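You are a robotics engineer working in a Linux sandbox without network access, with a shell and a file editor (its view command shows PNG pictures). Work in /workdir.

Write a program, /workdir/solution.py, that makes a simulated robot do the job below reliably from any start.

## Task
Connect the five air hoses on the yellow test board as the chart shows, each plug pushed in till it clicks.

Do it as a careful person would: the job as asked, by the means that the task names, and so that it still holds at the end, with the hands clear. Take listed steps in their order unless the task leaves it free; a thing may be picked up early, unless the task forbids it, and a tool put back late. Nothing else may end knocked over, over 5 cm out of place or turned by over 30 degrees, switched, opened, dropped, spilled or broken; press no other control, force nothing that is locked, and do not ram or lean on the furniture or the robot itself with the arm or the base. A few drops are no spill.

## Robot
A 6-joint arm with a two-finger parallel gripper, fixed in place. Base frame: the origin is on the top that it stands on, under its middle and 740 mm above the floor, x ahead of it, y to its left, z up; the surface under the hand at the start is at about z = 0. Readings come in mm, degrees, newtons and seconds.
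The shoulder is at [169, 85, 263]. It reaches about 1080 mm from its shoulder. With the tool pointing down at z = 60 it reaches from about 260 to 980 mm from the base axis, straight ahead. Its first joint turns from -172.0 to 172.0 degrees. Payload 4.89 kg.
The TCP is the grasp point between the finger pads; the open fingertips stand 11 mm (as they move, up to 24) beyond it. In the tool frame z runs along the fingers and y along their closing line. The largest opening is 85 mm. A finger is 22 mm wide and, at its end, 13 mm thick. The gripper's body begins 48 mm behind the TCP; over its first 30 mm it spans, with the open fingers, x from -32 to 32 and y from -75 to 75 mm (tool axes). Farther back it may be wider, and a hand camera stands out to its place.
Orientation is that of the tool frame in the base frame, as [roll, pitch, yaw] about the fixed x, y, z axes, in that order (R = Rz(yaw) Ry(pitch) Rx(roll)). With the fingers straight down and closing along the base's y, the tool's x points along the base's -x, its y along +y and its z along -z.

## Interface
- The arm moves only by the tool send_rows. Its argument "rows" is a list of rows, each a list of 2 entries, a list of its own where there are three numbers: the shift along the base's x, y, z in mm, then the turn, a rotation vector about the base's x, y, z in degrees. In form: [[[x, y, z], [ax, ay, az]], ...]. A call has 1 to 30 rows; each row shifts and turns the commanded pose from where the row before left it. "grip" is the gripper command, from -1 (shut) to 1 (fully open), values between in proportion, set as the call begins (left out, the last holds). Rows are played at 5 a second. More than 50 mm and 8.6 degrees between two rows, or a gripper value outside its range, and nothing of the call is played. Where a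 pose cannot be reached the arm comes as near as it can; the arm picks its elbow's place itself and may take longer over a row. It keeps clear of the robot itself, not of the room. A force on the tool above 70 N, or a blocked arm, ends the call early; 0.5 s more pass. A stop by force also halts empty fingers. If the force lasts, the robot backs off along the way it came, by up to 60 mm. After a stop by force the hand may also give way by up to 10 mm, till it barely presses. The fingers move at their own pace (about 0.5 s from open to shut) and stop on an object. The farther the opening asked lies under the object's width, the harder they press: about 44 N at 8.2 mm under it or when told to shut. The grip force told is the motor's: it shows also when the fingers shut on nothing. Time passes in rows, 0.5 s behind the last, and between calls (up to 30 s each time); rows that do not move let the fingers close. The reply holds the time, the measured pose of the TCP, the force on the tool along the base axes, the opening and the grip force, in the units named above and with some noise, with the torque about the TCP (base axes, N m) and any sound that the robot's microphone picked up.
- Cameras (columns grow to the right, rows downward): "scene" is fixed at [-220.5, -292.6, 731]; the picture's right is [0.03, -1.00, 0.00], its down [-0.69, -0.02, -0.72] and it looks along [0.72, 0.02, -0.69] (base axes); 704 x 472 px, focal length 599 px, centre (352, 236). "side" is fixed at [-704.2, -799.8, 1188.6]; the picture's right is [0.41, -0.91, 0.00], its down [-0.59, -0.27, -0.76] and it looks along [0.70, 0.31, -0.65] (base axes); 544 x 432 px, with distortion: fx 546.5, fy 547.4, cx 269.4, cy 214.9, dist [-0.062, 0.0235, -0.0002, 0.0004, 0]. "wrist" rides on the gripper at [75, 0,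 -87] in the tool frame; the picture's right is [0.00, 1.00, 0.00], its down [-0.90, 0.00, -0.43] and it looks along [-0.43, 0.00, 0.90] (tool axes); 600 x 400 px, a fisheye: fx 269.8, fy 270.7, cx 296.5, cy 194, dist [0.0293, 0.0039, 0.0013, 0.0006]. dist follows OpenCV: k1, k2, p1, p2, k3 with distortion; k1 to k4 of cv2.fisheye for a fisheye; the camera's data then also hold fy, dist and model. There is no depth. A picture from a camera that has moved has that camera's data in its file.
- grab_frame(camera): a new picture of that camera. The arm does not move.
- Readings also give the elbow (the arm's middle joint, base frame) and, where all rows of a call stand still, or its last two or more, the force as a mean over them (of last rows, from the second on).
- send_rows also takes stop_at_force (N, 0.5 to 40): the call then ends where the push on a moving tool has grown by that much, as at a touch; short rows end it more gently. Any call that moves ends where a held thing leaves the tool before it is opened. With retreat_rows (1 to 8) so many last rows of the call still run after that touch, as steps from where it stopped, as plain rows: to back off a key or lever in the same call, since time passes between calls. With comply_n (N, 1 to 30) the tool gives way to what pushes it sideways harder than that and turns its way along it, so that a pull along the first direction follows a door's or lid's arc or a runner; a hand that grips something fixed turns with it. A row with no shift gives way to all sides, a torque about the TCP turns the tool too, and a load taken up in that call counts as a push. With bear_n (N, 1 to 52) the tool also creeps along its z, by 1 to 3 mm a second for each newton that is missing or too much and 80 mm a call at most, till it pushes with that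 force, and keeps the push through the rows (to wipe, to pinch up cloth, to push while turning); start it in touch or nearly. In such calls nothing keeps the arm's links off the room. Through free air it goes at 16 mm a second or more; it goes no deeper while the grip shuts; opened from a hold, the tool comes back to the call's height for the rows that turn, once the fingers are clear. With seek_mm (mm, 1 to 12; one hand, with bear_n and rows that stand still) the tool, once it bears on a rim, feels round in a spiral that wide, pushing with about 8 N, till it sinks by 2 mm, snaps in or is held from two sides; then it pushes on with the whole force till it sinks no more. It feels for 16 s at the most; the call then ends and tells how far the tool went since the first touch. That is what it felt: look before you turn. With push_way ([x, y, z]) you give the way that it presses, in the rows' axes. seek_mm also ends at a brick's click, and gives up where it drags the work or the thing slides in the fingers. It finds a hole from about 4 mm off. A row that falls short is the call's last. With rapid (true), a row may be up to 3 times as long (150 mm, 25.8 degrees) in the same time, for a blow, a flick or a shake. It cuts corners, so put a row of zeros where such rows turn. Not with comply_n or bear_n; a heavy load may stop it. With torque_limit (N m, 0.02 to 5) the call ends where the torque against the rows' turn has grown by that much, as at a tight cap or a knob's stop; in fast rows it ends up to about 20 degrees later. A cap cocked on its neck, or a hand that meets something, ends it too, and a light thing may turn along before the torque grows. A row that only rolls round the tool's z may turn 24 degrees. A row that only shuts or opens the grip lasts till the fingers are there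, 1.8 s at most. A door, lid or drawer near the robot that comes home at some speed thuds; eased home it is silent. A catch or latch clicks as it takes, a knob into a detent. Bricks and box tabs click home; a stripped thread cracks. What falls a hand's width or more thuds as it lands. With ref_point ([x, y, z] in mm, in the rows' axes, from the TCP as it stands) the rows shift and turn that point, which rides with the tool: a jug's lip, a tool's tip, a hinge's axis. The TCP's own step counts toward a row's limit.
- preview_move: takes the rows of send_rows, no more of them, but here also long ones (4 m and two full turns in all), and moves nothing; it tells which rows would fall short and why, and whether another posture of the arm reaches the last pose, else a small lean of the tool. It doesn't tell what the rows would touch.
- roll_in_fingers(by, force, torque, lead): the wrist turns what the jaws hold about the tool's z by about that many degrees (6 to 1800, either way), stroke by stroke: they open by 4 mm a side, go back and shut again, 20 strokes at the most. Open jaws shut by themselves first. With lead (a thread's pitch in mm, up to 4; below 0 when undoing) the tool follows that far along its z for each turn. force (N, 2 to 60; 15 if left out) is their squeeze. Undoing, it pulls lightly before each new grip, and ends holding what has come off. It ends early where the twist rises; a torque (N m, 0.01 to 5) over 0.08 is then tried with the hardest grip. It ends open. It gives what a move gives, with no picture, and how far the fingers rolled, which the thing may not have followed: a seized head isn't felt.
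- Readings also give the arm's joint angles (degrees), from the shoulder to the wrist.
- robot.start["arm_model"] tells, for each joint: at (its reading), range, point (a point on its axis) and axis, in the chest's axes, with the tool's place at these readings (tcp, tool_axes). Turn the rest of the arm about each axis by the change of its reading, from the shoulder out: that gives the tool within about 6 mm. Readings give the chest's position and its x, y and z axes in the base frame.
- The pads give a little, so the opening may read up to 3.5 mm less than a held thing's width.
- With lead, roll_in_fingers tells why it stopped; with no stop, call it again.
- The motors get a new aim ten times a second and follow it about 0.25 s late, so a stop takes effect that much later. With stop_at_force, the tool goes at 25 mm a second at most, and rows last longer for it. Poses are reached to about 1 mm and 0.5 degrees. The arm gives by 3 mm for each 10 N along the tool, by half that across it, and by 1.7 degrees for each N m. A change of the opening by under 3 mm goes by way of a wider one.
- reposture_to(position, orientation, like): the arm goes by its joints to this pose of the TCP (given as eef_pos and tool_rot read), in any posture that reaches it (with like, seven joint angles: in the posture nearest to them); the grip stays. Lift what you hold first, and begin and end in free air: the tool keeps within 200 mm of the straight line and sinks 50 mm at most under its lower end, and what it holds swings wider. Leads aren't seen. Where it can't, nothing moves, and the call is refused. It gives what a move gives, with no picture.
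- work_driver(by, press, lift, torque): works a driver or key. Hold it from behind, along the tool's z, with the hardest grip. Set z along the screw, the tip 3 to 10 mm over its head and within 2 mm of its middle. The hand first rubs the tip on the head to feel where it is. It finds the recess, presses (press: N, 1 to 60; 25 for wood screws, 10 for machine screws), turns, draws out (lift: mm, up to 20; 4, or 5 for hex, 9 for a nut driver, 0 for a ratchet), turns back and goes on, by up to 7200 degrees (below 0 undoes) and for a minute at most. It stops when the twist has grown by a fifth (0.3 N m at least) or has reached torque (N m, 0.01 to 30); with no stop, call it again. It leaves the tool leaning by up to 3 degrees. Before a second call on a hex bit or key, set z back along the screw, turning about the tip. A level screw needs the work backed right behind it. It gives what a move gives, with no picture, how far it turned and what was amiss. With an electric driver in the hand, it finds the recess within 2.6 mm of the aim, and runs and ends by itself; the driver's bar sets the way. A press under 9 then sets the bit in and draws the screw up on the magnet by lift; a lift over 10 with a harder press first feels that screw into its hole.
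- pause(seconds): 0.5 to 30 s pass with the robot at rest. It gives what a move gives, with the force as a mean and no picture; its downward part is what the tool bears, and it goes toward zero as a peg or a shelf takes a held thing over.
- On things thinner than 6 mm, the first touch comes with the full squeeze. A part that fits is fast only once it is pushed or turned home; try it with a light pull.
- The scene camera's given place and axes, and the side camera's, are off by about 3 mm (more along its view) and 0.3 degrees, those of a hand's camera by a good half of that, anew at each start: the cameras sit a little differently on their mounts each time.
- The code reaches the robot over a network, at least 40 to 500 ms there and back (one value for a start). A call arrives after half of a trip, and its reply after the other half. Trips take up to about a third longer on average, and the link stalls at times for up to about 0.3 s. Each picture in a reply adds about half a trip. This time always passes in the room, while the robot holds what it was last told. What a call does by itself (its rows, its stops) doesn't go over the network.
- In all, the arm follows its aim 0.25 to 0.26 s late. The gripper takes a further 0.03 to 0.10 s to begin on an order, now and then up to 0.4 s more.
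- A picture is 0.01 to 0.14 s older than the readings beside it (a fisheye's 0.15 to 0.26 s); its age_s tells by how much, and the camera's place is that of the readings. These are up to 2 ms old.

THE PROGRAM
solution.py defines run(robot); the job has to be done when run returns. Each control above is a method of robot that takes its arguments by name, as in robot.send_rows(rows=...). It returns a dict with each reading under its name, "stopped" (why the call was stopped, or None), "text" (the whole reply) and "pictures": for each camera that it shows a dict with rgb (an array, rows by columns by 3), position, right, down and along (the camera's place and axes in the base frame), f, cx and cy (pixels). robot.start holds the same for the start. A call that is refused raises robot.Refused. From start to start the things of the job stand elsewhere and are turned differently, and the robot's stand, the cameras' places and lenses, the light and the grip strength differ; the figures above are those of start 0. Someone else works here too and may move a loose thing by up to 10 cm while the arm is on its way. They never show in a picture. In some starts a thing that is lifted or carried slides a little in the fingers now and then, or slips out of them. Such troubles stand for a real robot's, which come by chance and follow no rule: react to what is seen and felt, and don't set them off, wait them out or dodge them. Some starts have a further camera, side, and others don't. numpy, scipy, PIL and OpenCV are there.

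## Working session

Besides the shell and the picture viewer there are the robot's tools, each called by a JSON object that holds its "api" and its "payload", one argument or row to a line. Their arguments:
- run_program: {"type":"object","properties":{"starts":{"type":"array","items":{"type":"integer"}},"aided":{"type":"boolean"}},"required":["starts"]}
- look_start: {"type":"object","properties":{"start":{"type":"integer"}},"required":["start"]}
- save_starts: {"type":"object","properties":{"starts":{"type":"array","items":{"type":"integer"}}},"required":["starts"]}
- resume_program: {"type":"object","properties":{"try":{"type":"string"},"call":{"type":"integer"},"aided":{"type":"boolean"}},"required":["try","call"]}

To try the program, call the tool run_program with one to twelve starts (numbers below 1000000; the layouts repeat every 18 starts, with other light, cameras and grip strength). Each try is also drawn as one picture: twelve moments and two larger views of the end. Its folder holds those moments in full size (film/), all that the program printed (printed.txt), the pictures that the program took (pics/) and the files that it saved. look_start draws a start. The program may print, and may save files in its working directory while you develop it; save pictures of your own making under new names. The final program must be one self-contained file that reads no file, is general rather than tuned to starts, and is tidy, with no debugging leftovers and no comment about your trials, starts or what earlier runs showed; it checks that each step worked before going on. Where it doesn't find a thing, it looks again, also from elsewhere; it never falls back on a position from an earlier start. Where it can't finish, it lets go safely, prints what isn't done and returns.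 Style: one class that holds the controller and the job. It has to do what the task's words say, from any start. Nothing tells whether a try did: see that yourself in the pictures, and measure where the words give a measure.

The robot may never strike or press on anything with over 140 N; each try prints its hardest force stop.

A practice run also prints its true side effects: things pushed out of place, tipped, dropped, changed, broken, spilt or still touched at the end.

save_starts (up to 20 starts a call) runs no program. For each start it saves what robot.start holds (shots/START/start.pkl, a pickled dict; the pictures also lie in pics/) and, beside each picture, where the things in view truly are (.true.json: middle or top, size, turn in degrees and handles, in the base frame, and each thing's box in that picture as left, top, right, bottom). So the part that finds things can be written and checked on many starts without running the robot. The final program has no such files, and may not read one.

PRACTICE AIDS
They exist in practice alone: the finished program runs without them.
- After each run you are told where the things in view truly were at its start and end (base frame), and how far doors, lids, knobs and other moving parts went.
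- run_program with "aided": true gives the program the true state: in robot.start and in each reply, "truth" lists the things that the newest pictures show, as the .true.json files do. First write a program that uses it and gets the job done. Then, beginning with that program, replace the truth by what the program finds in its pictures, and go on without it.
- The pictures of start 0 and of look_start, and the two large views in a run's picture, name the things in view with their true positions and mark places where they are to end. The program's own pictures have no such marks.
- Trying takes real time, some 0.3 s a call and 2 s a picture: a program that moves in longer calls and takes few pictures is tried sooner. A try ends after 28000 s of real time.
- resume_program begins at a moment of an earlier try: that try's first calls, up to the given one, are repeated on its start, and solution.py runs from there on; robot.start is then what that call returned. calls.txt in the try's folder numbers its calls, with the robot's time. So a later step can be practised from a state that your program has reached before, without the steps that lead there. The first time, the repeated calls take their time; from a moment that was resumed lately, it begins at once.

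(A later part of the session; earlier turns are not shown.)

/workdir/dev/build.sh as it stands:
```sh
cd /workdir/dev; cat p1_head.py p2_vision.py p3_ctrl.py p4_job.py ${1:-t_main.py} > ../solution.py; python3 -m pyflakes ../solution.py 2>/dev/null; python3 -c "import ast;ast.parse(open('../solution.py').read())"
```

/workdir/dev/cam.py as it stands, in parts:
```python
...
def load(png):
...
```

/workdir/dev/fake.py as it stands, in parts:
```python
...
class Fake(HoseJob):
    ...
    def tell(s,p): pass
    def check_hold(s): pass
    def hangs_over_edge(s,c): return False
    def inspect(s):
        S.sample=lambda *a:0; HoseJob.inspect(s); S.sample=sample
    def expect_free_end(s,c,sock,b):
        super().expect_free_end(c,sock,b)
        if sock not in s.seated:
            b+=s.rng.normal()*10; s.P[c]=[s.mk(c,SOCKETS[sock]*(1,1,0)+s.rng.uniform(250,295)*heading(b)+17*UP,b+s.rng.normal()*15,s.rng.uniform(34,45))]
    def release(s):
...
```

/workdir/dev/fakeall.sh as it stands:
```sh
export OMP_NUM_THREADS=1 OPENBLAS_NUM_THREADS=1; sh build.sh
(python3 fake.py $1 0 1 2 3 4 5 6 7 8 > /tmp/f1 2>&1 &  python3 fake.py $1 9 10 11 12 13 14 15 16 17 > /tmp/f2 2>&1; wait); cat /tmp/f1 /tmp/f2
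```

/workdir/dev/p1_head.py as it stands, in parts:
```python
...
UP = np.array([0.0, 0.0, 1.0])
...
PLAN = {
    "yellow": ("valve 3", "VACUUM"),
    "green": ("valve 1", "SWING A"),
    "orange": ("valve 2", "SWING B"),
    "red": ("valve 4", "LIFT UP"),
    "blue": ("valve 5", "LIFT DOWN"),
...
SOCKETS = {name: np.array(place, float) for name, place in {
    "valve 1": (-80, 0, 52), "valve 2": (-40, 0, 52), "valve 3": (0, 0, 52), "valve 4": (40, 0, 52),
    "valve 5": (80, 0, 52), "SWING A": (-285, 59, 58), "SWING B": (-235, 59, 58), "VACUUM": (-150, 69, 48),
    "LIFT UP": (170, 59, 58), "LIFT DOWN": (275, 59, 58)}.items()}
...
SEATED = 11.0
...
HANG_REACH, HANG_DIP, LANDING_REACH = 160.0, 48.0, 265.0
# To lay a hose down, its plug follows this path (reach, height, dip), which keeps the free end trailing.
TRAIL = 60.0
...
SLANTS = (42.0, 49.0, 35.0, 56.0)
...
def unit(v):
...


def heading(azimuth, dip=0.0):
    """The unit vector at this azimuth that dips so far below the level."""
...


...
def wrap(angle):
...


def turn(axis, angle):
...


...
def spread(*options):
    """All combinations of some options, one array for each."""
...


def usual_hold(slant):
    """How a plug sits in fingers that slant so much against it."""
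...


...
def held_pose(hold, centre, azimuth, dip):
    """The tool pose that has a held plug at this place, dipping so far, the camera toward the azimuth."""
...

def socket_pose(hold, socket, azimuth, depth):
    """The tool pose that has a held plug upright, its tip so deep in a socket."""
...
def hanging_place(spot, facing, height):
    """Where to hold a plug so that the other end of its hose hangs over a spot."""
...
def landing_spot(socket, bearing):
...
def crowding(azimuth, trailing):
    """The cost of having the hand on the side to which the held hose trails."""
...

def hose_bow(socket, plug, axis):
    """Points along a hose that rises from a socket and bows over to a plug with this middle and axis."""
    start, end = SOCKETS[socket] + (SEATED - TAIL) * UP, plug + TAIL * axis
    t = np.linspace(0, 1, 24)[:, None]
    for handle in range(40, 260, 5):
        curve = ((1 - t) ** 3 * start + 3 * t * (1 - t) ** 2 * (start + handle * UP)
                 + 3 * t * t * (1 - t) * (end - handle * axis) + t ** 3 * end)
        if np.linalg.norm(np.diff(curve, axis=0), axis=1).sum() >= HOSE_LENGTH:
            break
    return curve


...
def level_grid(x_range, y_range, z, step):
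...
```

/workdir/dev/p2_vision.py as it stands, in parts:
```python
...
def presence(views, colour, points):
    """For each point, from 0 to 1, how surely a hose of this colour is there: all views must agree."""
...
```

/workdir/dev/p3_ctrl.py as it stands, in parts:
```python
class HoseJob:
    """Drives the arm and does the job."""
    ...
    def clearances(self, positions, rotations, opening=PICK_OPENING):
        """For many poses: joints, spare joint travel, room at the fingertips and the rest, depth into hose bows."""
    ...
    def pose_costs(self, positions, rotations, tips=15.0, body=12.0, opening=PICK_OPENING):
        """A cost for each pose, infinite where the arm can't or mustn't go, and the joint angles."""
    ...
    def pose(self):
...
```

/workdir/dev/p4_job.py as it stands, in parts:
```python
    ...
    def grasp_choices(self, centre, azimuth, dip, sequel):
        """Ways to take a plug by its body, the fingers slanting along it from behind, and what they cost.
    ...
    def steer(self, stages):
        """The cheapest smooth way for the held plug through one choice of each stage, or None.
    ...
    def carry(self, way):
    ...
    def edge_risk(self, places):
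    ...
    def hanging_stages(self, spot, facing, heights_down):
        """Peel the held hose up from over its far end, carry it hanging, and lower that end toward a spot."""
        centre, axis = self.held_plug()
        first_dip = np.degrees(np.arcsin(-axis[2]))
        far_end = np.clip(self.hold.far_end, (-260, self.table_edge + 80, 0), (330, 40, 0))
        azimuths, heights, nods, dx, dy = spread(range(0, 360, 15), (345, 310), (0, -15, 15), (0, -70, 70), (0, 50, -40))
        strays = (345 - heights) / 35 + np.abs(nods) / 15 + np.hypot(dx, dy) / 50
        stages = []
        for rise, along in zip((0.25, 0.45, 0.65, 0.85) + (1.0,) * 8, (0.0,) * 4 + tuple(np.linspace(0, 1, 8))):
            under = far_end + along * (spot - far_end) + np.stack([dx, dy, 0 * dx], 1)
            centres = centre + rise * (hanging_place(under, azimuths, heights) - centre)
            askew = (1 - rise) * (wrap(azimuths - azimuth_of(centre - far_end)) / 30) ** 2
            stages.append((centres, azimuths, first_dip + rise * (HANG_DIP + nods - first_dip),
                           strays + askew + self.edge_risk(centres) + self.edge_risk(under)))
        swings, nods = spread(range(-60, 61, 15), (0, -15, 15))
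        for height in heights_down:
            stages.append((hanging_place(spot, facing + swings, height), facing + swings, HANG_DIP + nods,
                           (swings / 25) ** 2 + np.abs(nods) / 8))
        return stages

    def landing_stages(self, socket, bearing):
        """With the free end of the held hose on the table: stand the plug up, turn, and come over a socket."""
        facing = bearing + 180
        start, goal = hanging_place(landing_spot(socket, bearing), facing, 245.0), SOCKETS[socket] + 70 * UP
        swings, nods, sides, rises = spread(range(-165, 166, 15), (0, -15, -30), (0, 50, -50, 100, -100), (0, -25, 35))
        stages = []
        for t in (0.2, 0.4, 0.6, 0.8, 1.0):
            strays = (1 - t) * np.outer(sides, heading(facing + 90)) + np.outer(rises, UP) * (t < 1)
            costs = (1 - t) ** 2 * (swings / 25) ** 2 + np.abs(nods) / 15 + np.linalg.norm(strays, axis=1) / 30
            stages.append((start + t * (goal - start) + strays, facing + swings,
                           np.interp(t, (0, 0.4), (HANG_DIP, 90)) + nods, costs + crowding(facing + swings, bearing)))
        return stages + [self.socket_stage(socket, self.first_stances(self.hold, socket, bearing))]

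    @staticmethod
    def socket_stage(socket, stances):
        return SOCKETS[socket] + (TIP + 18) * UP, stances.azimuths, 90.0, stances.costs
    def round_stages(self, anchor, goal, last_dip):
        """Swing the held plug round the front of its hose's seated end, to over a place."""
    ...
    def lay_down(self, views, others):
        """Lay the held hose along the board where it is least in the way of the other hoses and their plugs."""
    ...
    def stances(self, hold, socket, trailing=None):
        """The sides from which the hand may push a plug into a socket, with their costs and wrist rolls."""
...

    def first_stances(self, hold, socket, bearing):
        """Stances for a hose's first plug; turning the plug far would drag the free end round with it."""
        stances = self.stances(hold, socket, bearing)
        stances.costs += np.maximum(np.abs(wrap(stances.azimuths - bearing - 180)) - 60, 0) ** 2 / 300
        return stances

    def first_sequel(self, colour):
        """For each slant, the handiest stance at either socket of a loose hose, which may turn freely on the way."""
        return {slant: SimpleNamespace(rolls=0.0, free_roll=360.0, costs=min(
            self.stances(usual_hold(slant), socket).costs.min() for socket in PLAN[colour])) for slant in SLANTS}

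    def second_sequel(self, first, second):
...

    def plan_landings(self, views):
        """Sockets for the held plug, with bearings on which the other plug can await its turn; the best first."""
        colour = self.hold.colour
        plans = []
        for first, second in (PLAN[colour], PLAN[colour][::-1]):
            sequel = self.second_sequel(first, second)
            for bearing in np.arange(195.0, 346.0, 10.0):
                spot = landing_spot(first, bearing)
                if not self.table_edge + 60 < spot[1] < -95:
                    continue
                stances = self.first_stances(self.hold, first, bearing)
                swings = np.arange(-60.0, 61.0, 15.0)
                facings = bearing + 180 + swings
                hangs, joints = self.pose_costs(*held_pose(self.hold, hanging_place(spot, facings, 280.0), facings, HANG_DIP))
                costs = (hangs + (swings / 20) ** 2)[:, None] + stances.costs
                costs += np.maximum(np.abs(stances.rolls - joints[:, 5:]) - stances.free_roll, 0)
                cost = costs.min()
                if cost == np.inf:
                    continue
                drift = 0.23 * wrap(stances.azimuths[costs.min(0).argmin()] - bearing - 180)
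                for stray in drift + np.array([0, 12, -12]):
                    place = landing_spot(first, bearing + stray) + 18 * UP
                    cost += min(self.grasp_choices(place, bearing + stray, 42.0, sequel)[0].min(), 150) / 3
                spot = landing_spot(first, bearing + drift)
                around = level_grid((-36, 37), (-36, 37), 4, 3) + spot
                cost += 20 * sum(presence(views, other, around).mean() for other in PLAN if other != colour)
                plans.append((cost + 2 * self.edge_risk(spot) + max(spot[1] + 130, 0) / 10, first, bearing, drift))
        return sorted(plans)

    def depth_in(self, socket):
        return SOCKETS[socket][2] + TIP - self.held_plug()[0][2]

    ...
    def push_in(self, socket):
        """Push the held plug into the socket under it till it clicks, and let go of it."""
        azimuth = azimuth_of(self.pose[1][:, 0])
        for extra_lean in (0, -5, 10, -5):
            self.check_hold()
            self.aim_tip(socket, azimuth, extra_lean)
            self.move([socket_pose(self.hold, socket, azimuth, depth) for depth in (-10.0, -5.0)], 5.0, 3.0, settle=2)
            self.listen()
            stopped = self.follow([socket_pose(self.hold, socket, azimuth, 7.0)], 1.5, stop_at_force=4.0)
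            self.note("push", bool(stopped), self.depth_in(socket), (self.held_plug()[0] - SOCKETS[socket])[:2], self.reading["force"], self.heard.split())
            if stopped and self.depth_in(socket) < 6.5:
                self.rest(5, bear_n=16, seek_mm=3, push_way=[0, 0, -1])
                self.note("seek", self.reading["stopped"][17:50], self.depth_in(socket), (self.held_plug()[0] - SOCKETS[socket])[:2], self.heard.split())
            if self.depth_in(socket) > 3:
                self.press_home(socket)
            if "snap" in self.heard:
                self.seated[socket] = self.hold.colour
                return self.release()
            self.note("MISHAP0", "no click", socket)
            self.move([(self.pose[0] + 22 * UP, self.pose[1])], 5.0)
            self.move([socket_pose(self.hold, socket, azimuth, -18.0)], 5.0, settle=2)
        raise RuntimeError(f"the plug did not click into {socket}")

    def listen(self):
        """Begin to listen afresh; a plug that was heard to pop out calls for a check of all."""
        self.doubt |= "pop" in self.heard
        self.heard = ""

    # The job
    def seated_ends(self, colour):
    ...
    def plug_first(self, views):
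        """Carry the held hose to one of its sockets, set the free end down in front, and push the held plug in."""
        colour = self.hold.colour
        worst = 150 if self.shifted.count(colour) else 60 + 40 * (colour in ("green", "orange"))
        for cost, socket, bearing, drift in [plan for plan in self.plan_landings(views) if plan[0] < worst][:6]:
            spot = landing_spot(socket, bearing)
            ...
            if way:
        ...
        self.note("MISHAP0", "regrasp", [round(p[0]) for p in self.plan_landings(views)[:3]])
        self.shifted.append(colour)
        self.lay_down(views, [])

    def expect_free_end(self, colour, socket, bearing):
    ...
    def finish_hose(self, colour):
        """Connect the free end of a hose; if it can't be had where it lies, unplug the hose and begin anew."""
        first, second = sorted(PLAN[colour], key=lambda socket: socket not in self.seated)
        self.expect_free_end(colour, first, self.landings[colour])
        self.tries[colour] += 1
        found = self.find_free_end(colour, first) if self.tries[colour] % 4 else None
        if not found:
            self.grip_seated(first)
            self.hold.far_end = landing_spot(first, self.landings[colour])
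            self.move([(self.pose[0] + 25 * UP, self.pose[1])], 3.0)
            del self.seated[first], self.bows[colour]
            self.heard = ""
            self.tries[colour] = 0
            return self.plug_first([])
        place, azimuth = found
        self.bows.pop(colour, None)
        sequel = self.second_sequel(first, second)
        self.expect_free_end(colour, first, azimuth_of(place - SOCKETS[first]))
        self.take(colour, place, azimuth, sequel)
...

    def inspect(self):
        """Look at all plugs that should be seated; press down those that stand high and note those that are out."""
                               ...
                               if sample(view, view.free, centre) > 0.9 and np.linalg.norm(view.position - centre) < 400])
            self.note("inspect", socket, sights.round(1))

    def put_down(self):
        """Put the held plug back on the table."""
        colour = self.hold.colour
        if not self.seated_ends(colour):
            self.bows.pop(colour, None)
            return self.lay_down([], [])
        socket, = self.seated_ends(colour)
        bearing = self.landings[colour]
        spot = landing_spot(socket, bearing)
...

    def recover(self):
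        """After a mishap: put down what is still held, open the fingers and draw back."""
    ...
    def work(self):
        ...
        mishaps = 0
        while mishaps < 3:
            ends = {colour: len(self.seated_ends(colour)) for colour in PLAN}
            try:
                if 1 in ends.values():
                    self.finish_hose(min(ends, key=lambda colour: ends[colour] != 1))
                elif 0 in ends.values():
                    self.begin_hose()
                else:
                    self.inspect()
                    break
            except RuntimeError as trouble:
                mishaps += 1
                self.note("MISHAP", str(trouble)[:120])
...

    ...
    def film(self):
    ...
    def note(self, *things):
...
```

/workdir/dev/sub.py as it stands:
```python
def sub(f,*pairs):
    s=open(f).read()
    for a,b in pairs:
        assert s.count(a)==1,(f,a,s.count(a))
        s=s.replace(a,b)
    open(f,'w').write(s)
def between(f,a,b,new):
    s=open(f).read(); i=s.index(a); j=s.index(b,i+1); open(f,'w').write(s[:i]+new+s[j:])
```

```bash
cd /workdir/dev; python3 - <<'EOF'
from sub import *
sub('fake.py',("    def check_hold(s): pass\n","""    def check_hold(s): pass
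    def follow(s,poses,*a,**o):
        if o.get('stop_at_force')==2.0:
            p,r=poses[0]; HoseJob.follow(s,[(p+14.1*unit(s.pose[0]-p),r)],*a,**o); return 'touch'
        return HoseJob.follow(s,poses,*a,**o)
"""))
EOF
cat o8.py; export OMP_NUM_THREADS=1; (python3 fake.py 0 10 | grep -v "feel\|lean\|push\|press" | sed -n '8,34p' | cut -c1-180 > /tmp/f1 & python3 fake.py 0 6 | grep -v "feel\|lean\|push\|press" | tail -22 | cut -c1-180 > /tmp/f2; wait); cat /tmp/f1 /tmp/f2; python3 -c "
from fake import *
for n in (0,1,2,3,4,6,9,10,12,13):
    j=Fake(n,0,False); print(n,((j.arm.pivot-j.origin)@j.axes).round())
print(j.arm)"
```

```text
from fake import *
import traceback
class F(Fake):
    def recover(s):
        traceback.print_exc(limit=-4); print(s.pose[0],azimuth_of(s.pose[1][:,0]),s.reading['joint angles'],s.hold); print('\n'.join(s.lines[-8:])); pickle.dump({k:v for k,v in vars(s).items() if k!='robot'},open(f'/tmp/st{s.n}.pkl','wb')); sys.exit()
F(int(sys.argv[2]),int(sys.argv[1]),False).work()
10[79] hold 14.0 0.2 [-1.9, -0.0, 19.2] 42.0
10[79] steer 18.7 [305, 297, 300, 293, 285, 278, 270, 263, 260] 11.1
10[119] grasps blue[-218, -232, 7]=2 orange[-111, -124, 7]=4 blue[163, -206, 7]=4 orange[264, -168, 7]=6 red[-111, -100, 7]=15 red[269, -62, 7]=17 green[-269, -62, 7]=19 green[113,
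10[119] CHOSE red  []
10[127] grasp 15.4 {}
10[133] hold 14.0 0.2 [-5.0, 0.0, 22.7] 56.0
10[133] MISHAP0 regrasp [87, 116, 144]
10[133] lane 0.0 [105.0, -185.0, 4.0] 180
10[133] steer 7.1 [195, 180, 180, 180, 180, 180, 180, 180, 180, 180, 180, 180, 180, 180, 180, 180, 180, 180] 18.0
10[162] grasps red[-325, -185, 7]=2 blue[-218, -232, 7]=2 red[52, -185, 7]=2 orange[-111, -124, 7]=4 blue[163, -206, 7]=4 orange[264, -168, 7]=6 green[-269, -62, 7]=19 green[113, -
10[162] CHOSE red  []
10[171] grasp 2.0 {}
10[177] hold 14.0 0.2 [-4.5, 0.0, 21.6] 42.0
10[177] landing 78.3 valve 4 205.0 -19.6
10[177] steer 58.4 [180, 180, 180, 180, 180, 180, 180, 195, 225, 240, 270, 300, 325, 325, 325, 325, 325, 295, 295, 300] 20.7
10[228] MISHAP the red plug could not be made out or reached
10[237] MISHAP the red plug could not be made out or reached
10[246] MISHAP the red plug could not be made out or reached
10[249] SEATED 3 mishaps 3 e 3:4 e 4:78
6[409] grasp 13.7 {}
6[414] hold 14.0 0.1 [-1.9, -0.0, 19.2] 42.0
6[414] steer 39.4 [303, 294, 285, 277, 268, 270, 271, 283, 295] 12.9
6[455] grasps orange[-202, -234, 7]=4 orange[180, -240, 7]=4
6[455] CHOSE orange  []
6[464] grasp 3.6 {}
6[469] hold 14.0 0.1 [-4.4, -0.0, 21.8] 49.0
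6[469] landing 40.9 valve 2 315.0 27.6
6[469] steer 60.1 [180, 165, 165, 165, 165, 150, 150, 150, 150, 150, 150, 150, 150, 150, 165, 180, 210, 225, 240, 255] 17.0
6[524] grasp 188.1 {}
6[530] hold 14.0 0.1 [-1.9, 0.0, 19.2] 42.0
6[530] steer fails at 9 9
6[530] MISHAP no clear way to SWING B
6[541] grasp 188.1 {}
6[546] hold 14.0 0.1 [-1.9, -0.0, 19.2] 42.0
6[546] steer fails at 9 9
6[546] MISHAP no clear way to SWING B
6[557] grasp 188.1 {}
6[563] hold 14.0 0.1 [-1.9, -0.0, 19.2] 42.0
6[563] steer fails at 9 9
6[563] MISHAP no clear way to SWING B
6[566] SEATED 9 mishaps 3 e 3:5 e 4:6 e 5:18 e 1:28 e 2:41
0 [-416.  132.  263.]
1 [-415.  129.  263.]
2 [-470.  -24.  263.]
3 [-482.  -28.  263.]
4 [-667. -120.  263.]
6 [-484.  -30.  263.]
9 [-415.  127.  263.]
10 [-723.  -68.  263.]
12 [-656.  -60.  263.]
13 [-478.  -29.  263.]
namespace(pivot=array([ 60. ,   0. , 262.8]), side=np.float64(134.05447), upper=np.float64(425.028572386832), fore=np.float64(392.0558334074318), wrist=np.float64(100.03463000000004), tool=np.float64(242.0508), ranges=array([[-170.,  170.],
       [ -95.,  112.],
       [   2.,  164.],
       [ -66.,  273.],
       [-170.,  170.],
       [-175.,  175.]]))
```

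```bash
cd /workdir/dev; cat > o12.py <<'EOF'
from fake import *
n=int(sys.argv[1]); colour=sys.argv[2]; done=sys.argv[3].split(',')
j=Fake(n,0,False)
for c in done:
    if c in PLAN:
        for s in PLAN[c]: j.seated[s]=c
        j.bows[c]=hose_bow(PLAN[c][0],SOCKETS[PLAN[c][1]]+SEATED*UP,-UP)
j.hold=usual_hold(42.); j.hold.colour=colour
for first,second in (PLAN[colour],PLAN[colour][::-1]):
    sequel=j.second_sequel(first,second)
    st=j.stances(j.hold,first)
    print(first,'stances',' '.join(f'{a:.0f}:{c:.0f}' for a,c in zip(st.azimuths[::2],st.costs[::2]) if c<80))
    for sl in SLANTS: print('  second',second,sl,' '.join(f'{a:.0f}:{c:.0f}' for a,c in zip(sequel[sl].azimuths[::2],sequel[sl].costs[::2]) if c<80))
    print('  grasp',' '.join(f"{b}:{j.grasp_choices(landing_spot(first,b)+18*UP,b,42.,sequel)[0].min():.0f}" for b in range(185,356,10)))
print([(round(p[0]),p[1],p[2],round(p[3])) for p in j.plan_landings([])[:8]])
EOF
python3 o12.py 10 red yellow; python3 o12.py 11 blue yellow,red,green,orange;  python3 o12.py 11 blue red
```

```text
valve 4 stances 270:5 280:3 290:1 300:1
  second LIFT UP 42.0 210:45 220:25 230:19 240:13 250:8 260:5 270:2
  second LIFT UP 49.0 210:42 220:29 230:20 240:13 250:9 260:5 270:2
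  second LIFT UP 35.0 210:55 220:28 230:19 240:13 250:8 260:5 270:2
  second LIFT UP 56.0 230:25 240:15 250:9 260:5 270:3
  grasp 185:8 195:2 205:2 215:2 225:2 235:2 245:2 255:2 265:2 275:2 285:2 295:2 305:3 315:7 325:inf 335:inf 345:inf 355:inf
LIFT UP stances 200:68 210:13 220:1 230:1 240:1 250:0 260:0 270:0
  second valve 4 42.0 270:5 280:3 290:1 300:1
  second valve 4 49.0 260:6 270:3 280:2 290:1
  second valve 4 35.0 270:6 280:4 290:3 300:1 310:2
  second valve 4 56.0 250:7 260:4 270:2 280:2 290:3
  grasp 185:inf 195:inf 205:inf 215:3 225:1 235:1 245:1 255:1 265:1 275:5 285:inf 295:inf 305:inf 315:inf 325:inf 335:inf 345:inf 355:inf
[(78, 'valve 4', np.float64(205.0), -20), (82, 'LIFT UP', np.float64(225.0), 39), (98, 'valve 4', np.float64(235.0), -30), (103, 'LIFT UP', np.float64(245.0), 34), (114, 'LIFT UP', np.float64(235.0), 37), (137, 'LIFT UP', np.float64(255.0), 32), (157, 'valve 4', np.float64(225.0), -32), (165, 'LIFT UP', np.float64(285.0), 25)]
valve 5 stances 270:5 280:3 290:1
  second LIFT DOWN 42.0 210:61 220:28 230:20 240:15
  second LIFT DOWN 49.0 210:68 220:30 240:15
  second LIFT DOWN 35.0 180:72 200:78 210:44 220:25 230:18 240:18
  second LIFT DOWN 56.0 240:15
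  grasp 185:18 195:15 205:15 215:15 225:15 235:15 245:15 255:15 265:15 275:15 285:15 295:15 305:21 315:inf 325:inf 335:inf 345:inf 355:inf
LIFT DOWN stances 210:35 220:9 230:6 240:6
  second valve 5 42.0 270:5 280:3 290:1
  second valve 5 49.0 260:6 270:3 280:2 290:2
  second valve 5 35.0 270:6 280:4 290:3 300:2
  second valve 5 56.0 250:7 260:4 270:2 280:1
  grasp 185:inf 195:inf 205:inf 215:4 225:1 235:1 245:1 255:17 265:inf 275:inf 285:inf 295:inf 305:inf 315:inf 325:inf 335:inf 345:inf 355:inf
[(88, 'valve 5', np.float64(205.0), -21), (110, 'valve 5', np.float64(235.0), -30), (126, 'valve 5', np.float64(225.0), -32), (175, 'valve 5', np.float64(215.0), -30), (182, 'valve 5', np.float64(325.0), 28), (186, 'valve 5', np.float64(315.0), 30), (190, 'LIFT DOWN', np.float64(275.0), 29), (192, 'LIFT DOWN', np.float64(265.0), 31)]
valve 5 stances 270:5 280:3 290:1
  second LIFT DOWN 42.0 210:49 220:28 230:20 240:15
  second LIFT DOWN 49.0 210:45 220:29 240:15
  second LIFT DOWN 35.0 180:72 200:74 210:44 220:25 230:18 240:18
  second LIFT DOWN 56.0 240:15
  grasp 185:16 195:15 205:15 215:15 225:15 235:15 245:15 255:15 265:15 275:15 285:15 295:15 305:21 315:inf 325:inf 335:inf 345:inf 355:inf
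LIFT DOWN stances 210:23 220:9 230:6 240:6
  second valve 5 42.0 270:5 280:3 290:1
  second valve 5 49.0 260:6 270:3 280:2 290:2
  second valve 5 35.0 180:27 270:6 280:4 290:3 300:2
  second valve 5 56.0 250:7 260:4 270:2 280:1
  grasp 185:inf 195:inf 205:inf 215:4 225:1 235:1 245:1 255:17 265:inf 275:inf 285:inf 295:inf 305:inf 315:inf 325:inf 335:inf 345:inf 355:inf
[(87, 'valve 5', np.float64(205.0), -21), (110, 'valve 5', np.float64(235.0), -30), (121, 'valve 5', np.float64(225.0), -32), (174, 'valve 5', np.float64(215.0), -30), (182, 'valve 5', np.float64(325.0), 28), (186, 'valve 5', np.float64(315.0), 30), (190, 'LIFT DOWN', np.float64(275.0), 29), (192, 'LIFT DOWN', np.float64(225.0), 39)]
```

```bash
cd /workdir/dev; python3 - <<'EOF'
from sub import *
f='p4_job.py'
between(f,'    def plan_landings(','    def depth_in(','''    def waiting_costs(self, first, second):
        """For bearings round a hose's first socket: the cost of taking its other plug from there to the second."""
        sequel = self.second_sequel(first, second)
        costs = [self.grasp_choices(landing_spot(first, bearing) + 18 * UP, bearing, 42.0, sequel)[0].min()
                 for bearing in BEARINGS]
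        return np.convolve(np.minimum(costs, 150), [0.1, 0.25, 0.3, 0.25, 0.1], "same")

    def plan_landings(self, views):
        """Sockets for the held plug, with bearings on which the other plug can await its turn; the best first."""
        colour = self.hold.colour
        plans = []
        for first, second in (PLAN[colour], PLAN[colour][::-1]):
            waiting = self.waiting_costs(first, second)
            for bearing in np.arange(195.0, 346.0, 10.0):
                spot = landing_spot(first, bearing)
                if not self.table_edge + 60 < spot[1] < -95:
                    continue
                stances = self.stances(self.hold, first, bearing)
                swings = np.arange(-60.0, 61.0, 15.0)
                facings = bearing + 180 + swings
                hanging = held_pose(self.hold, hanging_place(spot, facings, 280.0), facings, HANG_DIP)
                hangs, joints = self.pose_costs(*hanging)
                turns = wrap(stances.azimuths - bearing - 180) - swings[:, None]
                costs = (hangs + (swings / 20) ** 2)[:, None] + stances.costs + turning_cost(turns)
                costs += np.maximum(np.abs(stances.rolls - joints[:, 5:]) - stances.free_roll, 0)
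                costs += np.interp(bearing + DRIFT * turns, BEARINGS, waiting)
                best = np.unravel_index(costs.argmin(), costs.shape)
                rest = bearing + DRIFT * turns[best]
                place = landing_spot(first, rest)
                around = level_grid((-36, 37), (-36, 37), 4, 3) + place
                cost = costs[best] + 20 * sum(presence(views, other, around).mean() for other in PLAN if other != colour)
                cost += self.edge_risk(spot) + self.edge_risk(place) + max(place[1] + 130, 0) / 10
                plans.append(SimpleNamespace(cost=cost, socket=first, bearing=bearing, facing=facings[best[0]], rest=rest))
        return sorted(plans, key=lambda plan: plan.cost)

''')
between(f,'    def first_stances(','    def first_sequel(','')
between(f,'    def landing_stages(','    @staticmethod\n    def socket_stage','''    def landing_stages(self, plan):
        """With the free end of the held hose on the table: stand the plug up, turn, and come over a socket."""
        start = hanging_place(landing_spot(plan.socket, plan.bearing), plan.facing, 245.0)
        goal = SOCKETS[plan.socket] + 70 * UP
        swings, nods, sides, rises = spread(range(-165, 166, 15), (0, -15, -30), (0, 50, -50, 100, -100), (0, -25, 35))
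        azimuths = plan.bearing + 180 + swings
        stages = []
        for t in (0.2, 0.4, 0.6, 0.8, 1.0):
            strays = (1 - t) * np.outer(sides, heading(plan.facing + 90)) + np.outer(rises, UP) * (t < 1)
            costs = ((1 - t) * (azimuths - plan.facing) / 25) ** 2 + crowding(azimuths, plan.bearing)
            costs += np.abs(nods) / 15 + np.linalg.norm(strays, axis=1) / 30
            dips = np.interp(t, (0, 0.4), (HANG_DIP, 90)) + nods
            stages.append((start + t * (goal - start) + strays, azimuths, dips, costs))
        stances = self.stances(self.hold, plan.socket, plan.bearing)
        stances.costs += turning_cost(wrap(stances.azimuths - plan.facing))
        return stages + [self.socket_stage(plan.socket, stances)]

''')
between(f,'        for cost, socket, bearing, drift in [plan','        self.shifted.append(colour)\n        self.lay_down(views, [])','''        for plan in [plan for plan in self.plan_landings(views) if plan.cost < worst][:6]:
            spot = landing_spot(plan.socket, plan.bearing)
            self.note("landing", plan.cost, plan.socket, plan.bearing, plan.rest - plan.bearing)
            way = self.steer(self.hanging_stages(spot, plan.facing, (300.0, 245.0)) + self.landing_stages(plan))
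            if way:
                self.hold.far_end = spot
                self.carry(way)
                self.film()
                self.expect_free_end(colour, plan.socket, plan.rest)
                return self.push_in(plan.socket)
        self.note("MISHAP0", "regrasp", [round(p.cost) for p in self.plan_landings(views)[:3]])
''')
between(f,'        socket, = self.seated_ends(colour)\n','    def recover(','''        first, second = sorted(PLAN[colour], key=lambda socket: socket not in self.seated)
        spots = landing_spot(first, BEARINGS)
        costs = self.waiting_costs(first, second) + 3 * self.edge_risk(spots) + np.maximum(spots[:, 1] + 150, 0) / 2
        costs += np.abs(wrap(BEARINGS - self.landings[colour])) / 10
        swings = np.arange(-60.0, 61.0, 10.0)
        for index in np.argsort(costs)[:12:2]:
            spot, bearing = spots[index], BEARINGS[index]
            way = self.steer(self.round_stages(SOCKETS[first], spot, 42.0) + [
                (spot + height * UP, bearing + swings, 42.0, np.abs(swings) / 10) for height in (90, 55, 24)])
            if way:
                self.note("put down", bearing)
                self.carry(way)
                return self.expect_free_end(colour, first, bearing)
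        raise RuntimeError("no clear way back to the table")

''')
sub(f,("swings, nods = spread(range(-60, 61, 15), (0, -15, 15))","swings, nods = spread(range(-30, 31, 15), (0, -15, 15))"),
("(swings / 25) ** 2 + np.abs(nods) / 8))","(swings / 15) ** 2 + np.abs(nods) / 8))"))
sub('p1_head.py',("# To lay a hose down,","""# Seen from that plug it lies on one of these bearings, and drifts by this part of the plug's turn.
BEARINGS, DRIFT = np.arange(165.0, 376.0, 6.0), 0.25
# To lay a hose down,"""),
("def hose_bow(",'''def turning_cost(angle):
    """The cost of turning a plug so far that it drags the free end of its hose along."""
    return np.maximum(np.abs(angle) - 60, 0) ** 2 / 300


def hose_bow('''))
sub('fake.py',("b+s.rng.normal()*15,","b+s.rng.normal()*15-(6 if b>270 else -6),"))
EOF
time sh fakeall.sh 0
```

```text
0[562] SEATED 10 mishaps 0 e 3:3 e 4:3 e 5:9 G A:26 e 2:43
1[386] MISHAP BAD 13.0 -0.3 0.1
1[390] MISHAP BAD 13.0 -0.3 0.0
1[567] SEATED 10 mishaps 0 e 3:3 G A:26 e 2:43 e 4:8 e 5:9
2[568] SEATED 10 mishaps 0  UP:3 e 5:17 e 3:6 e 1:32 e 2:25
3[565] SEATED 10 mishaps 0 e 3:5 e 1:23 e 2:24  UP:13 e 5:18
4[583] SEATED 10 mishaps 0 e 3:3 e 4:16 e 5:20 e 1:4 e 2:21
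5[570] SEATED 10 mishaps 0 e 3:5 e 1:25 e 2:24  UP:13 e 5:17
6[577] SEATED 10 mishaps 0 e 3:5 e 4:6 e 5:18 e 1:22 e 2:24
7[442] MISHAP BAD 7.5 2.0 0.3
7[446] MISHAP BAD 7.5 2.0 0.0
7[563] SEATED 10 mishaps 0 e 3:5  UP:9 e 5:17 e 1:22 e 2:24
8[438] MISHAP BAD 9.3 1.2 0.3
8[442] MISHAP BAD 9.3 1.2 0.0
8[563] SEATED 10 mishaps 0 e 3:5 e 4:6 e 5:18 e 1:28 e 2:25
9[575] SEATED 10 mishaps 0 e 3:4 G A:26 e 4:3 e 2:43 OWN:19
10[557] SEATED 10 mishaps 0 e 3:4 e 4:25 e 5:35 e 1:4 e 2:22
11[568] SEATED 10 mishaps 0 e 3:4 e 1:4 e 2:21 e 4:25 e 5:33
12[565] SEATED 10 mishaps 0 e 3:3 e 1:5 e 2:21 e 4:15 e 5:20
13[424] steer fails at 9 9
13[424] MISHAP no clear way to SWING A
13[441] steer fails at 9 9
13[441] MISHAP no clear way to SWING A
13[457] steer fails at 9 9
13[457] MISHAP no clear way to SWING A
13[460] SEATED 7 mishaps 3 e 3:5 e 4:6 e 5:18 e 1:27
14[464] MISHAP BAD 8.7 1.7 0.3
14[468] MISHAP BAD 8.7 1.7 0.0
14[585] SEATED 10 mishaps 0 e 3:5 e 4:6 e 5:17 e 1:29 e 2:25
15[441] MISHAP BAD 7.9 0.9 0.3
15[445] MISHAP BAD 7.9 0.9 0.0
15[562] SEATED 10 mishaps 0 e 3:5 e 4:6 e 5:18 e 1:25 e 2:24
16[586] SEATED 10 mishaps 0 e 4:9 e 5:33 e 3:4 e 1:4 e 2:21
17[567] SEATED 10 mishaps 0 e 3:5 e 4:6 e 5:18 e 1:27 e 2:25
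real	6m27.813s
user	12m41.216s
sys	0m7.493s
```

```bash
cd /workdir/dev; python3 o8.py 0 13 2>&1 | tail -12 | cut -c1-220; cat > o13.py <<'EOF'
from fake import *
n=int(sys.argv[1]); sock=sys.argv[2]
j=Fake(n,0,False); vars(j).update(pickle.load(open(f'/tmp/st{n}.pkl','rb')))
az=np.arange(280.,346,5)
for sl in (35.,42.,49.,56.):
  h=usual_hold(sl)
  for depth in (12,-18,-44):
    room=j.clearances(*socket_pose(h,sock,az,depth),14.)
    print(sl,depth,' '.join(f'{a:.0f}:{s:.0f}/{b:.0f}' for a,s,b in zip(az,room.spare,room.body)))
print(j.clearances(*socket_pose(usual_hold(42.),sock,az,12),14.).joints.round())
EOF
python3 o13.py 13 "SWING A"
```

```text
RuntimeError: no clear way to SWING A
13[424] steer fails at 9 9
13[424] MISHAP no clear way to SWING A
[185.42 -62.06  35.98] 26.282215924327847 [ 72.89  41.93   0.   102.17 151.45  83.09 137.05] namespace(colour='green', place=array([-1.23, -0.  , 19.06]), far_end=None, slant=np.float64(35.00000000000001))
13[389] feel 1 True 0.0
13[389] lean 0.0 1.0 49.0
13[393] push False 7.0 [0.0, 0.0] [0.1, 0.0, 0.7] ['snap']
13[397] press False 21.0 [0.1, 0.0, 0.7] ['snap']
13[418] grasp 206.1 {}
13[424] hold 14.0 0.2 [-1.2, -0.0, 19.1] 35.0
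13[424] steer fails at 9 9
13[424] MISHAP no clear way to SWING A
35.0 12 280:1/-21 285:2/-7 290:4/3 295:6/6 300:8/9 305:9/13 310:9/18 315:7/23 320:5/29 325:3/32 330:1/31 335:-1/26 340:-3/22 345:-5/17
35.0 -18 280:3/-31 285:5/-17 290:7/0 295:8/17 300:10/33 305:11/37 310:9/40 315:7/43 320:5/44 325:3/45 330:1/40 335:-1/35 340:-3/30 345:-5/26
35.0 -44 280:6/-50 285:8/-52 290:9/-41 295:11/-26 300:12/-9 305:11/6 310:9/21 315:7/34 320:5/42 325:3/49 330:1/47 335:-1/42 340:-3/37 345:-5/33
42.0 12 280:3/-4 285:5/-3 290:7/-0 295:9/4 300:10/9 305:8/14 310:7/20 315:5/26 320:4/28 325:2/28 330:0/28 335:-1/27 340:-3/22 345:-5/17
42.0 -18 280:5/1 285:7/17 290:9/27 295:11/29 300:10/31 305:8/34 310:7/38 315:5/42 320:4/47 325:2/47 330:0/41 335:-1/36 340:-3/31 345:-5/26
42.0 -44 280:7/-18 285:9/-6 290:11/10 295:11/26 300:10/42 305:8/55 310:7/56 315:5/56 320:4/57 325:2/54 330:0/49 335:-1/43 340:-3/38 345:-5/33
49.0 12 280:5/-9 285:7/-7 290:9/-2 295:8/3 300:7/9 305:6/15 310:5/22 315:3/23 320:2/23 325:1/23 330:-1/23 335:-2/23 340:-3/22 345:-5/17
49.0 -18 280:7/21 285:9/21 290:9/22 295:8/25 300:7/28 305:6/32 310:5/36 315:3/41 320:2/42 325:1/42 330:-1/42 335:-2/37 340:-3/31 345:-5/20
49.0 -44 280:9/15 285:10/28 290:9/40 295:8/44 300:7/44 305:6/54 310:5/57 315:3/60 320:2/62 325:1/56 330:-1/50 335:-2/43 340:-3/38 345:-5/33
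56.0 12 280:7/-14 285:6/-8 290:6/-2 295:5/4 300:4/11 305:4/17 310:3/18 315:2/18 320:1/18 325:-0/18 330:-2/18 335:-3/18 340:-4/12 345:-5/5
56.0 -18 280:7/14 285:6/15 290:6/17 295:5/20 300:4/24 305:4/29 310:3/34 315:2/36 320:1/36 325:-0/36 330:-2/36 335:-3/37 340:-4/31 345:-5/21
56.0 -44 280:7/23 285:6/30 290:6/42 295:5/44 300:4/46 305:4/49 310:3/53 315:2/57 320:1/62 325:-0/57 330:-2/49 335:-3/42 340:-4/32 345:-5/21
[[  35.   -4.  161.  118.   74. -161.]
 [  39.   -2.  159.  118.   74. -162.]
 [  42.    0.  157.  118.   75. -163.]
 [  46.    2.  155.  117.   76. -164.]
 [  49.    3.  153.  116.   77. -165.]
 [  52.    5.  152.  116.   78. -167.]
 [  56.    6.  150.  115.   80. -168.]
 [  59.    7.  148.  114.   81. -170.]
 [  61.    8.  147.  114.   82. -171.]
 [  64.    9.  146.  113.   84. -173.]
 [  67.   10.  144.  112.   85. -175.]
 [  70.   11.  143.  112.   87. -176.]
 [  72.   11.  142.  111.   88. -178.]
 [  75.   12.  141.  111.   90. -180.]]
```

```bash
cd /workdir/dev; python3 - <<'EOF'
from sub import *
f='p4_job.py'
sub(f,('''            self.note("inspect", socket, sights.round(1))
''','''            self.note("inspect", socket, sights.round(1))
            if len(sights) and sights[:, 1].max() < 0.25:
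                self.note("MISHAP0", "missing", socket)
                del self.seated[socket]
                self.bows.pop(colour, None)
                self.landings[colour] = 270.0
'''),
('''            try:
                if 1 in ends.values():
''','''            try:
                self.listen()
                if self.doubt:
                    self.inspect()
                elif 1 in ends.values():
'''),
('''                    self.inspect()
                    break
''','''                    self.inspect()
                    if len(self.seated) == len(SOCKETS):
                        break
'''),
('''        self.doubt |= "pop" in self.heard
''','''        self.doubt |= "pop" in self.heard
        if set(self.heard.split()) - {"snap"}: self.note("MISHAP0", "heard", self.heard.split())
'''),
('while mishaps < 3','while mishaps < 5'))
sub('fake.py',("        if sock not in s.seated:\n","        if sock not in s.seated or s.hold:\n"),
("S.sample=lambda *a:0; HoseJob.inspect(s)","S.sample=lambda *a:0; HoseJob.inspect(s)"))
EOF
sh build.sh
```

```text
(no output)
```

{"api": "run_program", "payload": {
  "starts": [0,2,4],
  "aided": true
}}

```text
start 0: the program ran to its end; ended at 1351 s after 533 calls; force stops 0; side effects: green hose is still touched; picture: runs/017_start0/film.png
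truly, at the start (base frame, mm): green air hose middle [437.0, -216.0, 5.0]; green hose plug middle [255.0, -161.0, 16.0], turned 158.0 degrees; green hose plug middle [625.0, -246.0, 7.0], turned 173.0 degrees; orange air hose middle [540.0, -345.0, 4.0]; orange hose plug middle [349.0, -357.0, 7.0], turned 179.0 degrees; orange hose plug middle [730.0, -332.0, 7.0], turned -179.0 degrees; yellow air hose middle [383.0, -312.0, 4.0]; yellow hose plug middle [192.0, -320.0, 7.0], turned 177.0 degrees; yellow hose plug middle [574.0, -309.0, 7.0], turned 176.0 degrees; red air hose middle [507.0, -226.0, 7.0]; red hose plug middle [331.0, -295.0, 7.0], turned 30.0 degrees; red hose plug middle [694.0, -194.0, 7.0], turned -178.0 degrees; blue air hose middle [467.0, -329.0, 4.0]; blue hose plug middle [276.0, -327.0, 7.0], turned -176.0 degrees; blue hose plug middle [658.0, -326.0, 7.0], turned 171.0 degrees
truly, at the end (base frame, mm): green air hose middle [109.0, -165.0, 112.0]; green hose plug middle [195.0, -70.0, 67.0], turned 161.0 degrees; green hose plug middle [34.0, -291.0, 17.0], turned -66.0 degrees; orange air hose middle [540.0, -346.0, 4.0]; orange hose plug middle [349.0, -357.0, 7.0], turned 178.0 degrees; orange hose plug middle [730.0, -332.0, 7.0], turned -177.0 degrees; yellow air hose middle [385.0, -90.0, 147.0]; yellow hose plug middle [480.0, -129.0, 62.0], turned 174.0 degrees; yellow hose plug middle [330.0, -60.0, 57.0], turned -109.0 degrees; red air hose middle [550.0, -265.0, 4.0]; red hose plug middle [361.0, -295.0, 7.0], turned -163.0 degrees; red hose plug middle [738.0, -232.0, 7.0], turned -179.0 degrees; blue air hose middle [467.0, -331.0, 4.0]; blue hose plug middle [276.0, -339.0, 7.0], turned -162.0 degrees; blue hose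 plug middle [658.0, -328.0, 7.0], turned 164.0 degrees
[772] MISHAP the green plug could not be made out or reached
[901] MISHAP the green plug could not be made out or reached
[916] MISHAP the green plug could not be made out or reached
[931] MISHAP the green plug could not be made out or reached
[1346] MISHAP the green plug could not be made out or reached
[1351] SEATED 3 mishaps 5

start 2: the program ran to its end; ended at 1017 s after 415 calls; force stops 0; side effects: none; picture: runs/017_start2/film.png
truly, at the start (base frame, mm): green air hose middle [-15.0, 377.0, 38.0]; green hose plug middle [156.0, 406.0, 14.0], turned 36.0 degrees; green hose plug middle [-158.0, 267.0, 10.0], turned 3.0 degrees; orange air hose middle [162.0, 506.0, 5.0]; orange hose plug middle [183.0, 316.0, 7.0], turned -88.0 degrees; orange hose plug middle [127.0, 693.0, 8.0], turned 73.0 degrees; yellow air hose middle [136.0, 375.0, 6.0]; yellow hose plug middle [86.0, 191.0, 7.0], turned -88.0 degrees; yellow hose plug middle [208.0, 552.0, 8.0], turned 63.0 degrees; red air hose middle [129.0, 450.0, 8.0]; red hose plug middle [234.0, 295.0, 8.0], turned 133.0 degrees; red hose plug middle [84.0, 630.0, 7.0], turned -92.0 degrees; blue air hose middle [109.0, 569.0, 7.0]; blue hose plug middle [82.0, 382.0, 14.0], turned -180.0 degrees; blue hose plug middle [173.0, 748.0, 7.0], turned -113.0 degrees; air plan chart middle [-222.0, 431.0, 133.0], turned 74.0 degrees
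truly, at the end (base frame, mm): green air hose middle [-3.0, 300.0, 146.0]; green hose plug middle [-30.0, 195.0, 67.0], turned -157.0 degrees; green hose plug middle [29.0, 400.0, 62.0], turned -124.0 degrees; orange air hose middle [-4.0, 348.0, 153.0]; orange hose plug middle [-29.0, 245.0, 67.0], turned 98.0 degrees; orange hose plug middle [29.0, 440.0, 61.0], turned -20.0 degrees; yellow air hose middle [-1.0, 411.0, 153.0]; yellow hose plug middle [-39.0, 330.0, 57.0], turned 174.0 degrees; yellow hose plug middle [28.0, 480.0, 61.0], turned -114.0 degrees; red air hose middle [16.0, 630.0, 93.0]; red hose plug middle [-30.0, 650.0, 68.0], turned 106.0 degrees; red hose plug middle [29.0, 520.0, 61.0], turned 30.0 degrees; blue air hose middle [9.0, 655.0, 153.0]; blue hose plug middle [-30.0, 755.0, 67.0], turned -179.0 degrees; blue hose plug middle [29.0, 560.0, 63.0], turned 99.0 degrees; air plan chart middle [-222.0, 431.0, 133.0], turned 74.0 degrees
[75] MISHAP0 over the edge
[91] MISHAP0 over the edge
[836] MISHAP0 no click SWING A
[1016] SEATED 10 mishaps 0

start 4: the program ran to its end; ended at 574 s after 251 calls; force stops 0; side effects: none; picture: runs/017_start4/film.png
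truly, at the start (base frame, mm): green air hose middle [693.0, -5.0, 8.0]; green hose plug middle [507.0, 41.0, 7.0], turned 72.0 degrees; green hose plug middle [879.0, -46.0, 7.0], turned -101.0 degrees; orange air hose middle [840.0, -86.0, 4.0]; orange hose plug middle [655.0, -135.0, 7.0], turned -173.0 degrees; orange hose plug middle [1026.0, -44.0, 7.0], turned -174.0 degrees; yellow air hose middle [682.0, 15.0, 5.0]; yellow hose plug middle [493.0, -6.0, 7.0], turned 128.0 degrees; yellow hose plug middle [872.0, 18.0, 18.0], turned -131.0 degrees; red air hose middle [895.0, 135.0, 34.0]; red hose plug middle [998.0, 259.0, 12.0], turned -171.0 degrees; red hose plug middle [899.0, -34.0, 7.0], turned -72.0 degrees; blue air hose middle [694.0, -83.0, 6.0]; blue hose plug middle [506.0, -59.0, 7.0], turned -168.0 degrees; blue hose plug middle [873.0, -144.0, 8.0], turned -29.0 degrees; air plan chart middle [812.0, 381.0, 133.0], turned -5.0 degrees
truly, at the end (base frame, mm): green air hose middle [771.0, 78.0, 105.0]; green hose plug middle [915.0, 20.0, 16.0], turned -148.0 degrees; green hose plug middle [650.0, 121.0, 61.0], turned 130.0 degrees; orange air hose middle [841.0, -92.0, 4.0]; orange hose plug middle [655.0, -134.0, 7.0], turned -177.0 degrees; orange hose plug middle [1026.0, -44.0, 7.0], turned -159.0 degrees; yellow air hose middle [656.0, 145.0, 153.0]; yellow hose plug middle [730.0, 121.0, 61.0], turned -34.0 degrees; yellow hose plug middle [580.0, 189.0, 57.0], turned -100.0 degrees; red air hose middle [836.0, 140.0, 161.0]; red hose plug middle [900.0, 179.0, 68.0], turned 131.0 degrees; red hose plug middle [770.0, 122.0, 62.0], turned 66.0 degrees; blue air hose middle [694.0, -88.0, 6.0]; blue hose plug middle [506.0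, -57.0, 7.0], turned -169.0 degrees; blue hose plug middle [877.0, -141.0, 8.0], turned -23.0 degrees; air plan chart middle [812.0, 381.0, 133.0], turned -5.0 degrees
[142] MISHAP0 heard ['thud']
[164] MISHAP the red plug could not be made out or reached
[176] MISHAP the red plug could not be made out or reached
[188] MISHAP the red plug could not be made out or reached
[281] MISHAP the fingers did not get the red plug
[570] MISHAP the green plug could not be made out or reached
[574] SEATED 5 mishaps 5
```

```bash
cd /workdir; grep -E "feel|lean|push|seek|press|inspect" runs/017_start2/log.txt | cut -c1-140 | sed 's/ it sank and bears again, or is h//' | awk '{ if ($2=="feel") printf "\n%s feel %s %s", $1,$3,$5; else if ($2=="lean") printf " lean %s x%s", $3,$4; else if ($2=="push") printf " push %s %s", $3,$4; else if ($2=="seek") printf " seek %s %s %s %s", $3,$4,$5,$6; else if ($2=="press") printf " press %s %s", $4,$NF; else printf "\n%s", $0}'; cat > dev/pushes.sh <<'EOF'
for r in "$@"; do echo "== $r"; grep -E "feel|lean|push|seek|press" /workdir/runs/$r/log.txt | sed 's/ it sank and bears again, or is h//' | awk '{ if ($2=="feel") printf "\n%s feel %s %s", $1,$3,$5; else if ($2=="lean") printf " lean %s x%s", $3,$4; else if ($2=="push") printf " push %s %s", $3,$4; else if ($2=="seek") printf " seek %s %s %s %s", $3,$4,$5,$6; else if ($2=="press") printf " press %s %s", $4,$NF}'; echo; done
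EOF
sh dev/pushes.sh 017_start0 017_start4
```

```text
[178] feel 1 1.08 lean 1.77 x1.0 push True -0.1 seek 10.41 [-1.64, -0.55] ['snap'] press 10.42 ['snap']
[245] feel 1 1.95 lean 3.18 x1.0 push True 3.03 seek 11.16 [0.3, -0.71] ['snap'] press 11.16 ['snap']
[338] feel 1 0.25 lean 0.42 x1.0 push True 0.31 seek 10.96 [-0.68, 0.1] ['snap'] press 10.89 ['snap']
[395] feel 1 1.29 lean 2.11 x1.0 push True -0.01 seek 10.38 [-0.39, -0.8] ['snap'] press 10.38 ['snap']
[485] feel 1 1.53 lean 2.5 x1.0 push True 1.44 seek 11.2 [-0.67, -0.57] ['snap'] press 11.2 ['snap']
[560] feel 1 1.14 lean 1.87 x1.0 push True 1.22 seek 10.41 [1.82, 0.3] ['snap'] press 10.49 ['snap']
[621] feel 1 -0.19 lean -0.31 x1.0 push True 0.57 seek 11.33 [-0.38, -0.49] ['snap'] press 11.33 ['snap']
[757] feel 1 0.48 lean 0.78 x1.0 push True 1.0 seek 11.56 [-0.46, -0.71] ['snap'] press 11.52 ['snap']
[816] feel 1 1.4 lean 2.29 x1.0 push True 2.73 seek 7.96 [0.92, -0.44] [] press 7.97 []
[849] feel 1 0.04 lean -4.93 x1.0 push True 3.68 seek 11.66 [0.32, -0.93] ['snap'] press 11.69 ['snap']
[934] feel 1 0.96 lean 1.56 x1.0 push True 0.63 seek 11.19 [-0.9, -0.81] ['snap'] press 11.12 ['snap']
[993] feel 1 1.26 lean 2.06 x1.0 push True 0.45 seek 10.73 [-0.61, -1.75] ['snap'] press 10.73 ['snap']
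[1016] inspect LIFT UP [[-2.3, 0.8], [-2.5, 0.8]]
[1016] inspect valve 4 [[-2.1, 0.8], [-2.4, 0.8], [-2.3, 0.7], [-1.7, 0.8]]
[1016] inspect valve 3 [[-2.2, 0.8], [-1.8, 0.8], [-2.0, 0.8], [-1.8, 0.9]]
[1016] inspect VACUUM [[-1.3, 0.8], [-0.8, 0.8], [-0.9, 0.8]]
[1016] inspect valve 5 [[-1.3, 0.7], [-0.1, 0.6], [-4.1, 0.6], [-2.5, 0.6]]
[1016] inspect LIFT DOWN [[-3.3, 0.3], [1.9, 0.6]]
[1016] inspect valve 1 [[-1.0, 0.9], [-1.8, 0.8], [-1.6, 0.8], [-1.0, 0.9]]
[1016] inspect SWING A [[-0.9, 0.9], [-0.5, 0.9]]
[1016] inspect valve 2 [[-1.6, 0.9], [-2.1, 0.8], [-1.8, 0.8], [-2.5, 0.8]]
[1016] inspect SWING B [[-2.0, 0.8], [-1.8, 0.8], [-1.1, 0.9]]== 017_start0

[90] feel 1 1.19 lean 1.94 x1.0 push True 1.91 seek 10.82 [0.75, -0.27] ['snap'] press 10.76 ['snap']
[147] feel 1 1.49 lean 2.44 x1.0 push True 1.15 seek 10.79 [0.6, -0.92] ['snap'] press 10.77 ['snap']
[230] feel 1 -3.8 lean -6.22 x1.0 push True 3.5 seek 11.08 [0.93, -0.83] ['snap'] press 11.1 ['snap']
[313] feel 1 1.01 lean 1.65 x1.0 push True 1.44 seek 11.24 [1.33, -0.33] ['snap'] press 11.22 ['snap']
[397] feel 1 0.31 lean 0.5 x1.0 push True 3.56 seek 11.34 [0.12, -0.64] ['snap'] press 11.36 ['snap']
[481] feel 1 0.23 lean 0.38 x1.0 push True 3.21 seek 11.72 [0.62, -0.32] ['snap'] press 11.72 ['snap']
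[562] feel 1 0.88 lean 1.44 x1.0 push True 0.38 seek 10.91 [1.23, -1.13] ['snap'] press 10.95 ['snap']
[645] feel 1 0.23 lean 0.37 x1.0 push True 2.35 seek 11.3 [0.73, -0.6] ['snap'] press 11.21 ['snap']
[725] feel 1 0.68 lean 1.11 x1.0 push True 2.72 seek 11.06 [0.6, -0.65] ['snap'] press 11.03 ['snap']
[848] feel 1 0.37 lean 0.61 x1.0 push True 0.89 seek 11.37 [1.53, -0.18] ['snap'] press 11.37 ['snap']
[984] feel 1 0.81 lean 1.32 x1.0 push True 1.14 seek 11.37 [1.15, -0.65] ['snap'] press 11.44 ['snap']
[1070] feel 1 0.21 lean 0.34 x1.0 push True 2.7 seek 11.23 [0.7, -0.38] ['snap'] press 11.22 ['snap']
[1152] feel 1 0.61 lean 1.0 x1.0 push True 0.74 seek 11.17 [1.19, -0.89] ['snap'] press 11.14 ['snap']
[1238] feel 1 0.25 lean 0.41 x1.0 push True 3.7 seek 11.31 [0.48, -0.9] ['snap'] press 11.36 ['snap']
[1318] feel 1 0.2 lean 0.33 x1.0 push True 2.41 seek 11.18 [0.7, -0.83] ['snap'] press 11.18 ['snap']
== 017_start4

[140] feel 1 0.49 lean 0.79 x1.0 push True 1.77 seek 11.27 [-0.97, -0.05] ['snap'] press 11.36 ['snap']
[235] feel 1 0.08 lean 0.14 x1.0 push True 3.62 seek 12.91 [1.98, -0.82] ['snap'] press 12.86 ['snap']
[321] feel 1 3.37 lean 5.52 x1.0 push True 1.25 seek 11.29 [0.73, -0.93] ['snap'] press 11.46 ['snap']
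[399] feel 1 0.42 lean 0.69 x1.0 push True 0.15 seek 10.48 [-1.13, 1.13] ['snap'] press 10.48 ['snap']
[462] feel 1 0.53 lean 0.86 x1.0 push True -0.09 seek 10.31 [-0.62, -1.01] ['snap'] press 10.23 ['snap']
[545] feel 1 1.29 lean 2.11 x1.0 push True 3.97 seek 11.05 [-1.08, -0.6] ['snap'] press 10.99 ['snap']
```

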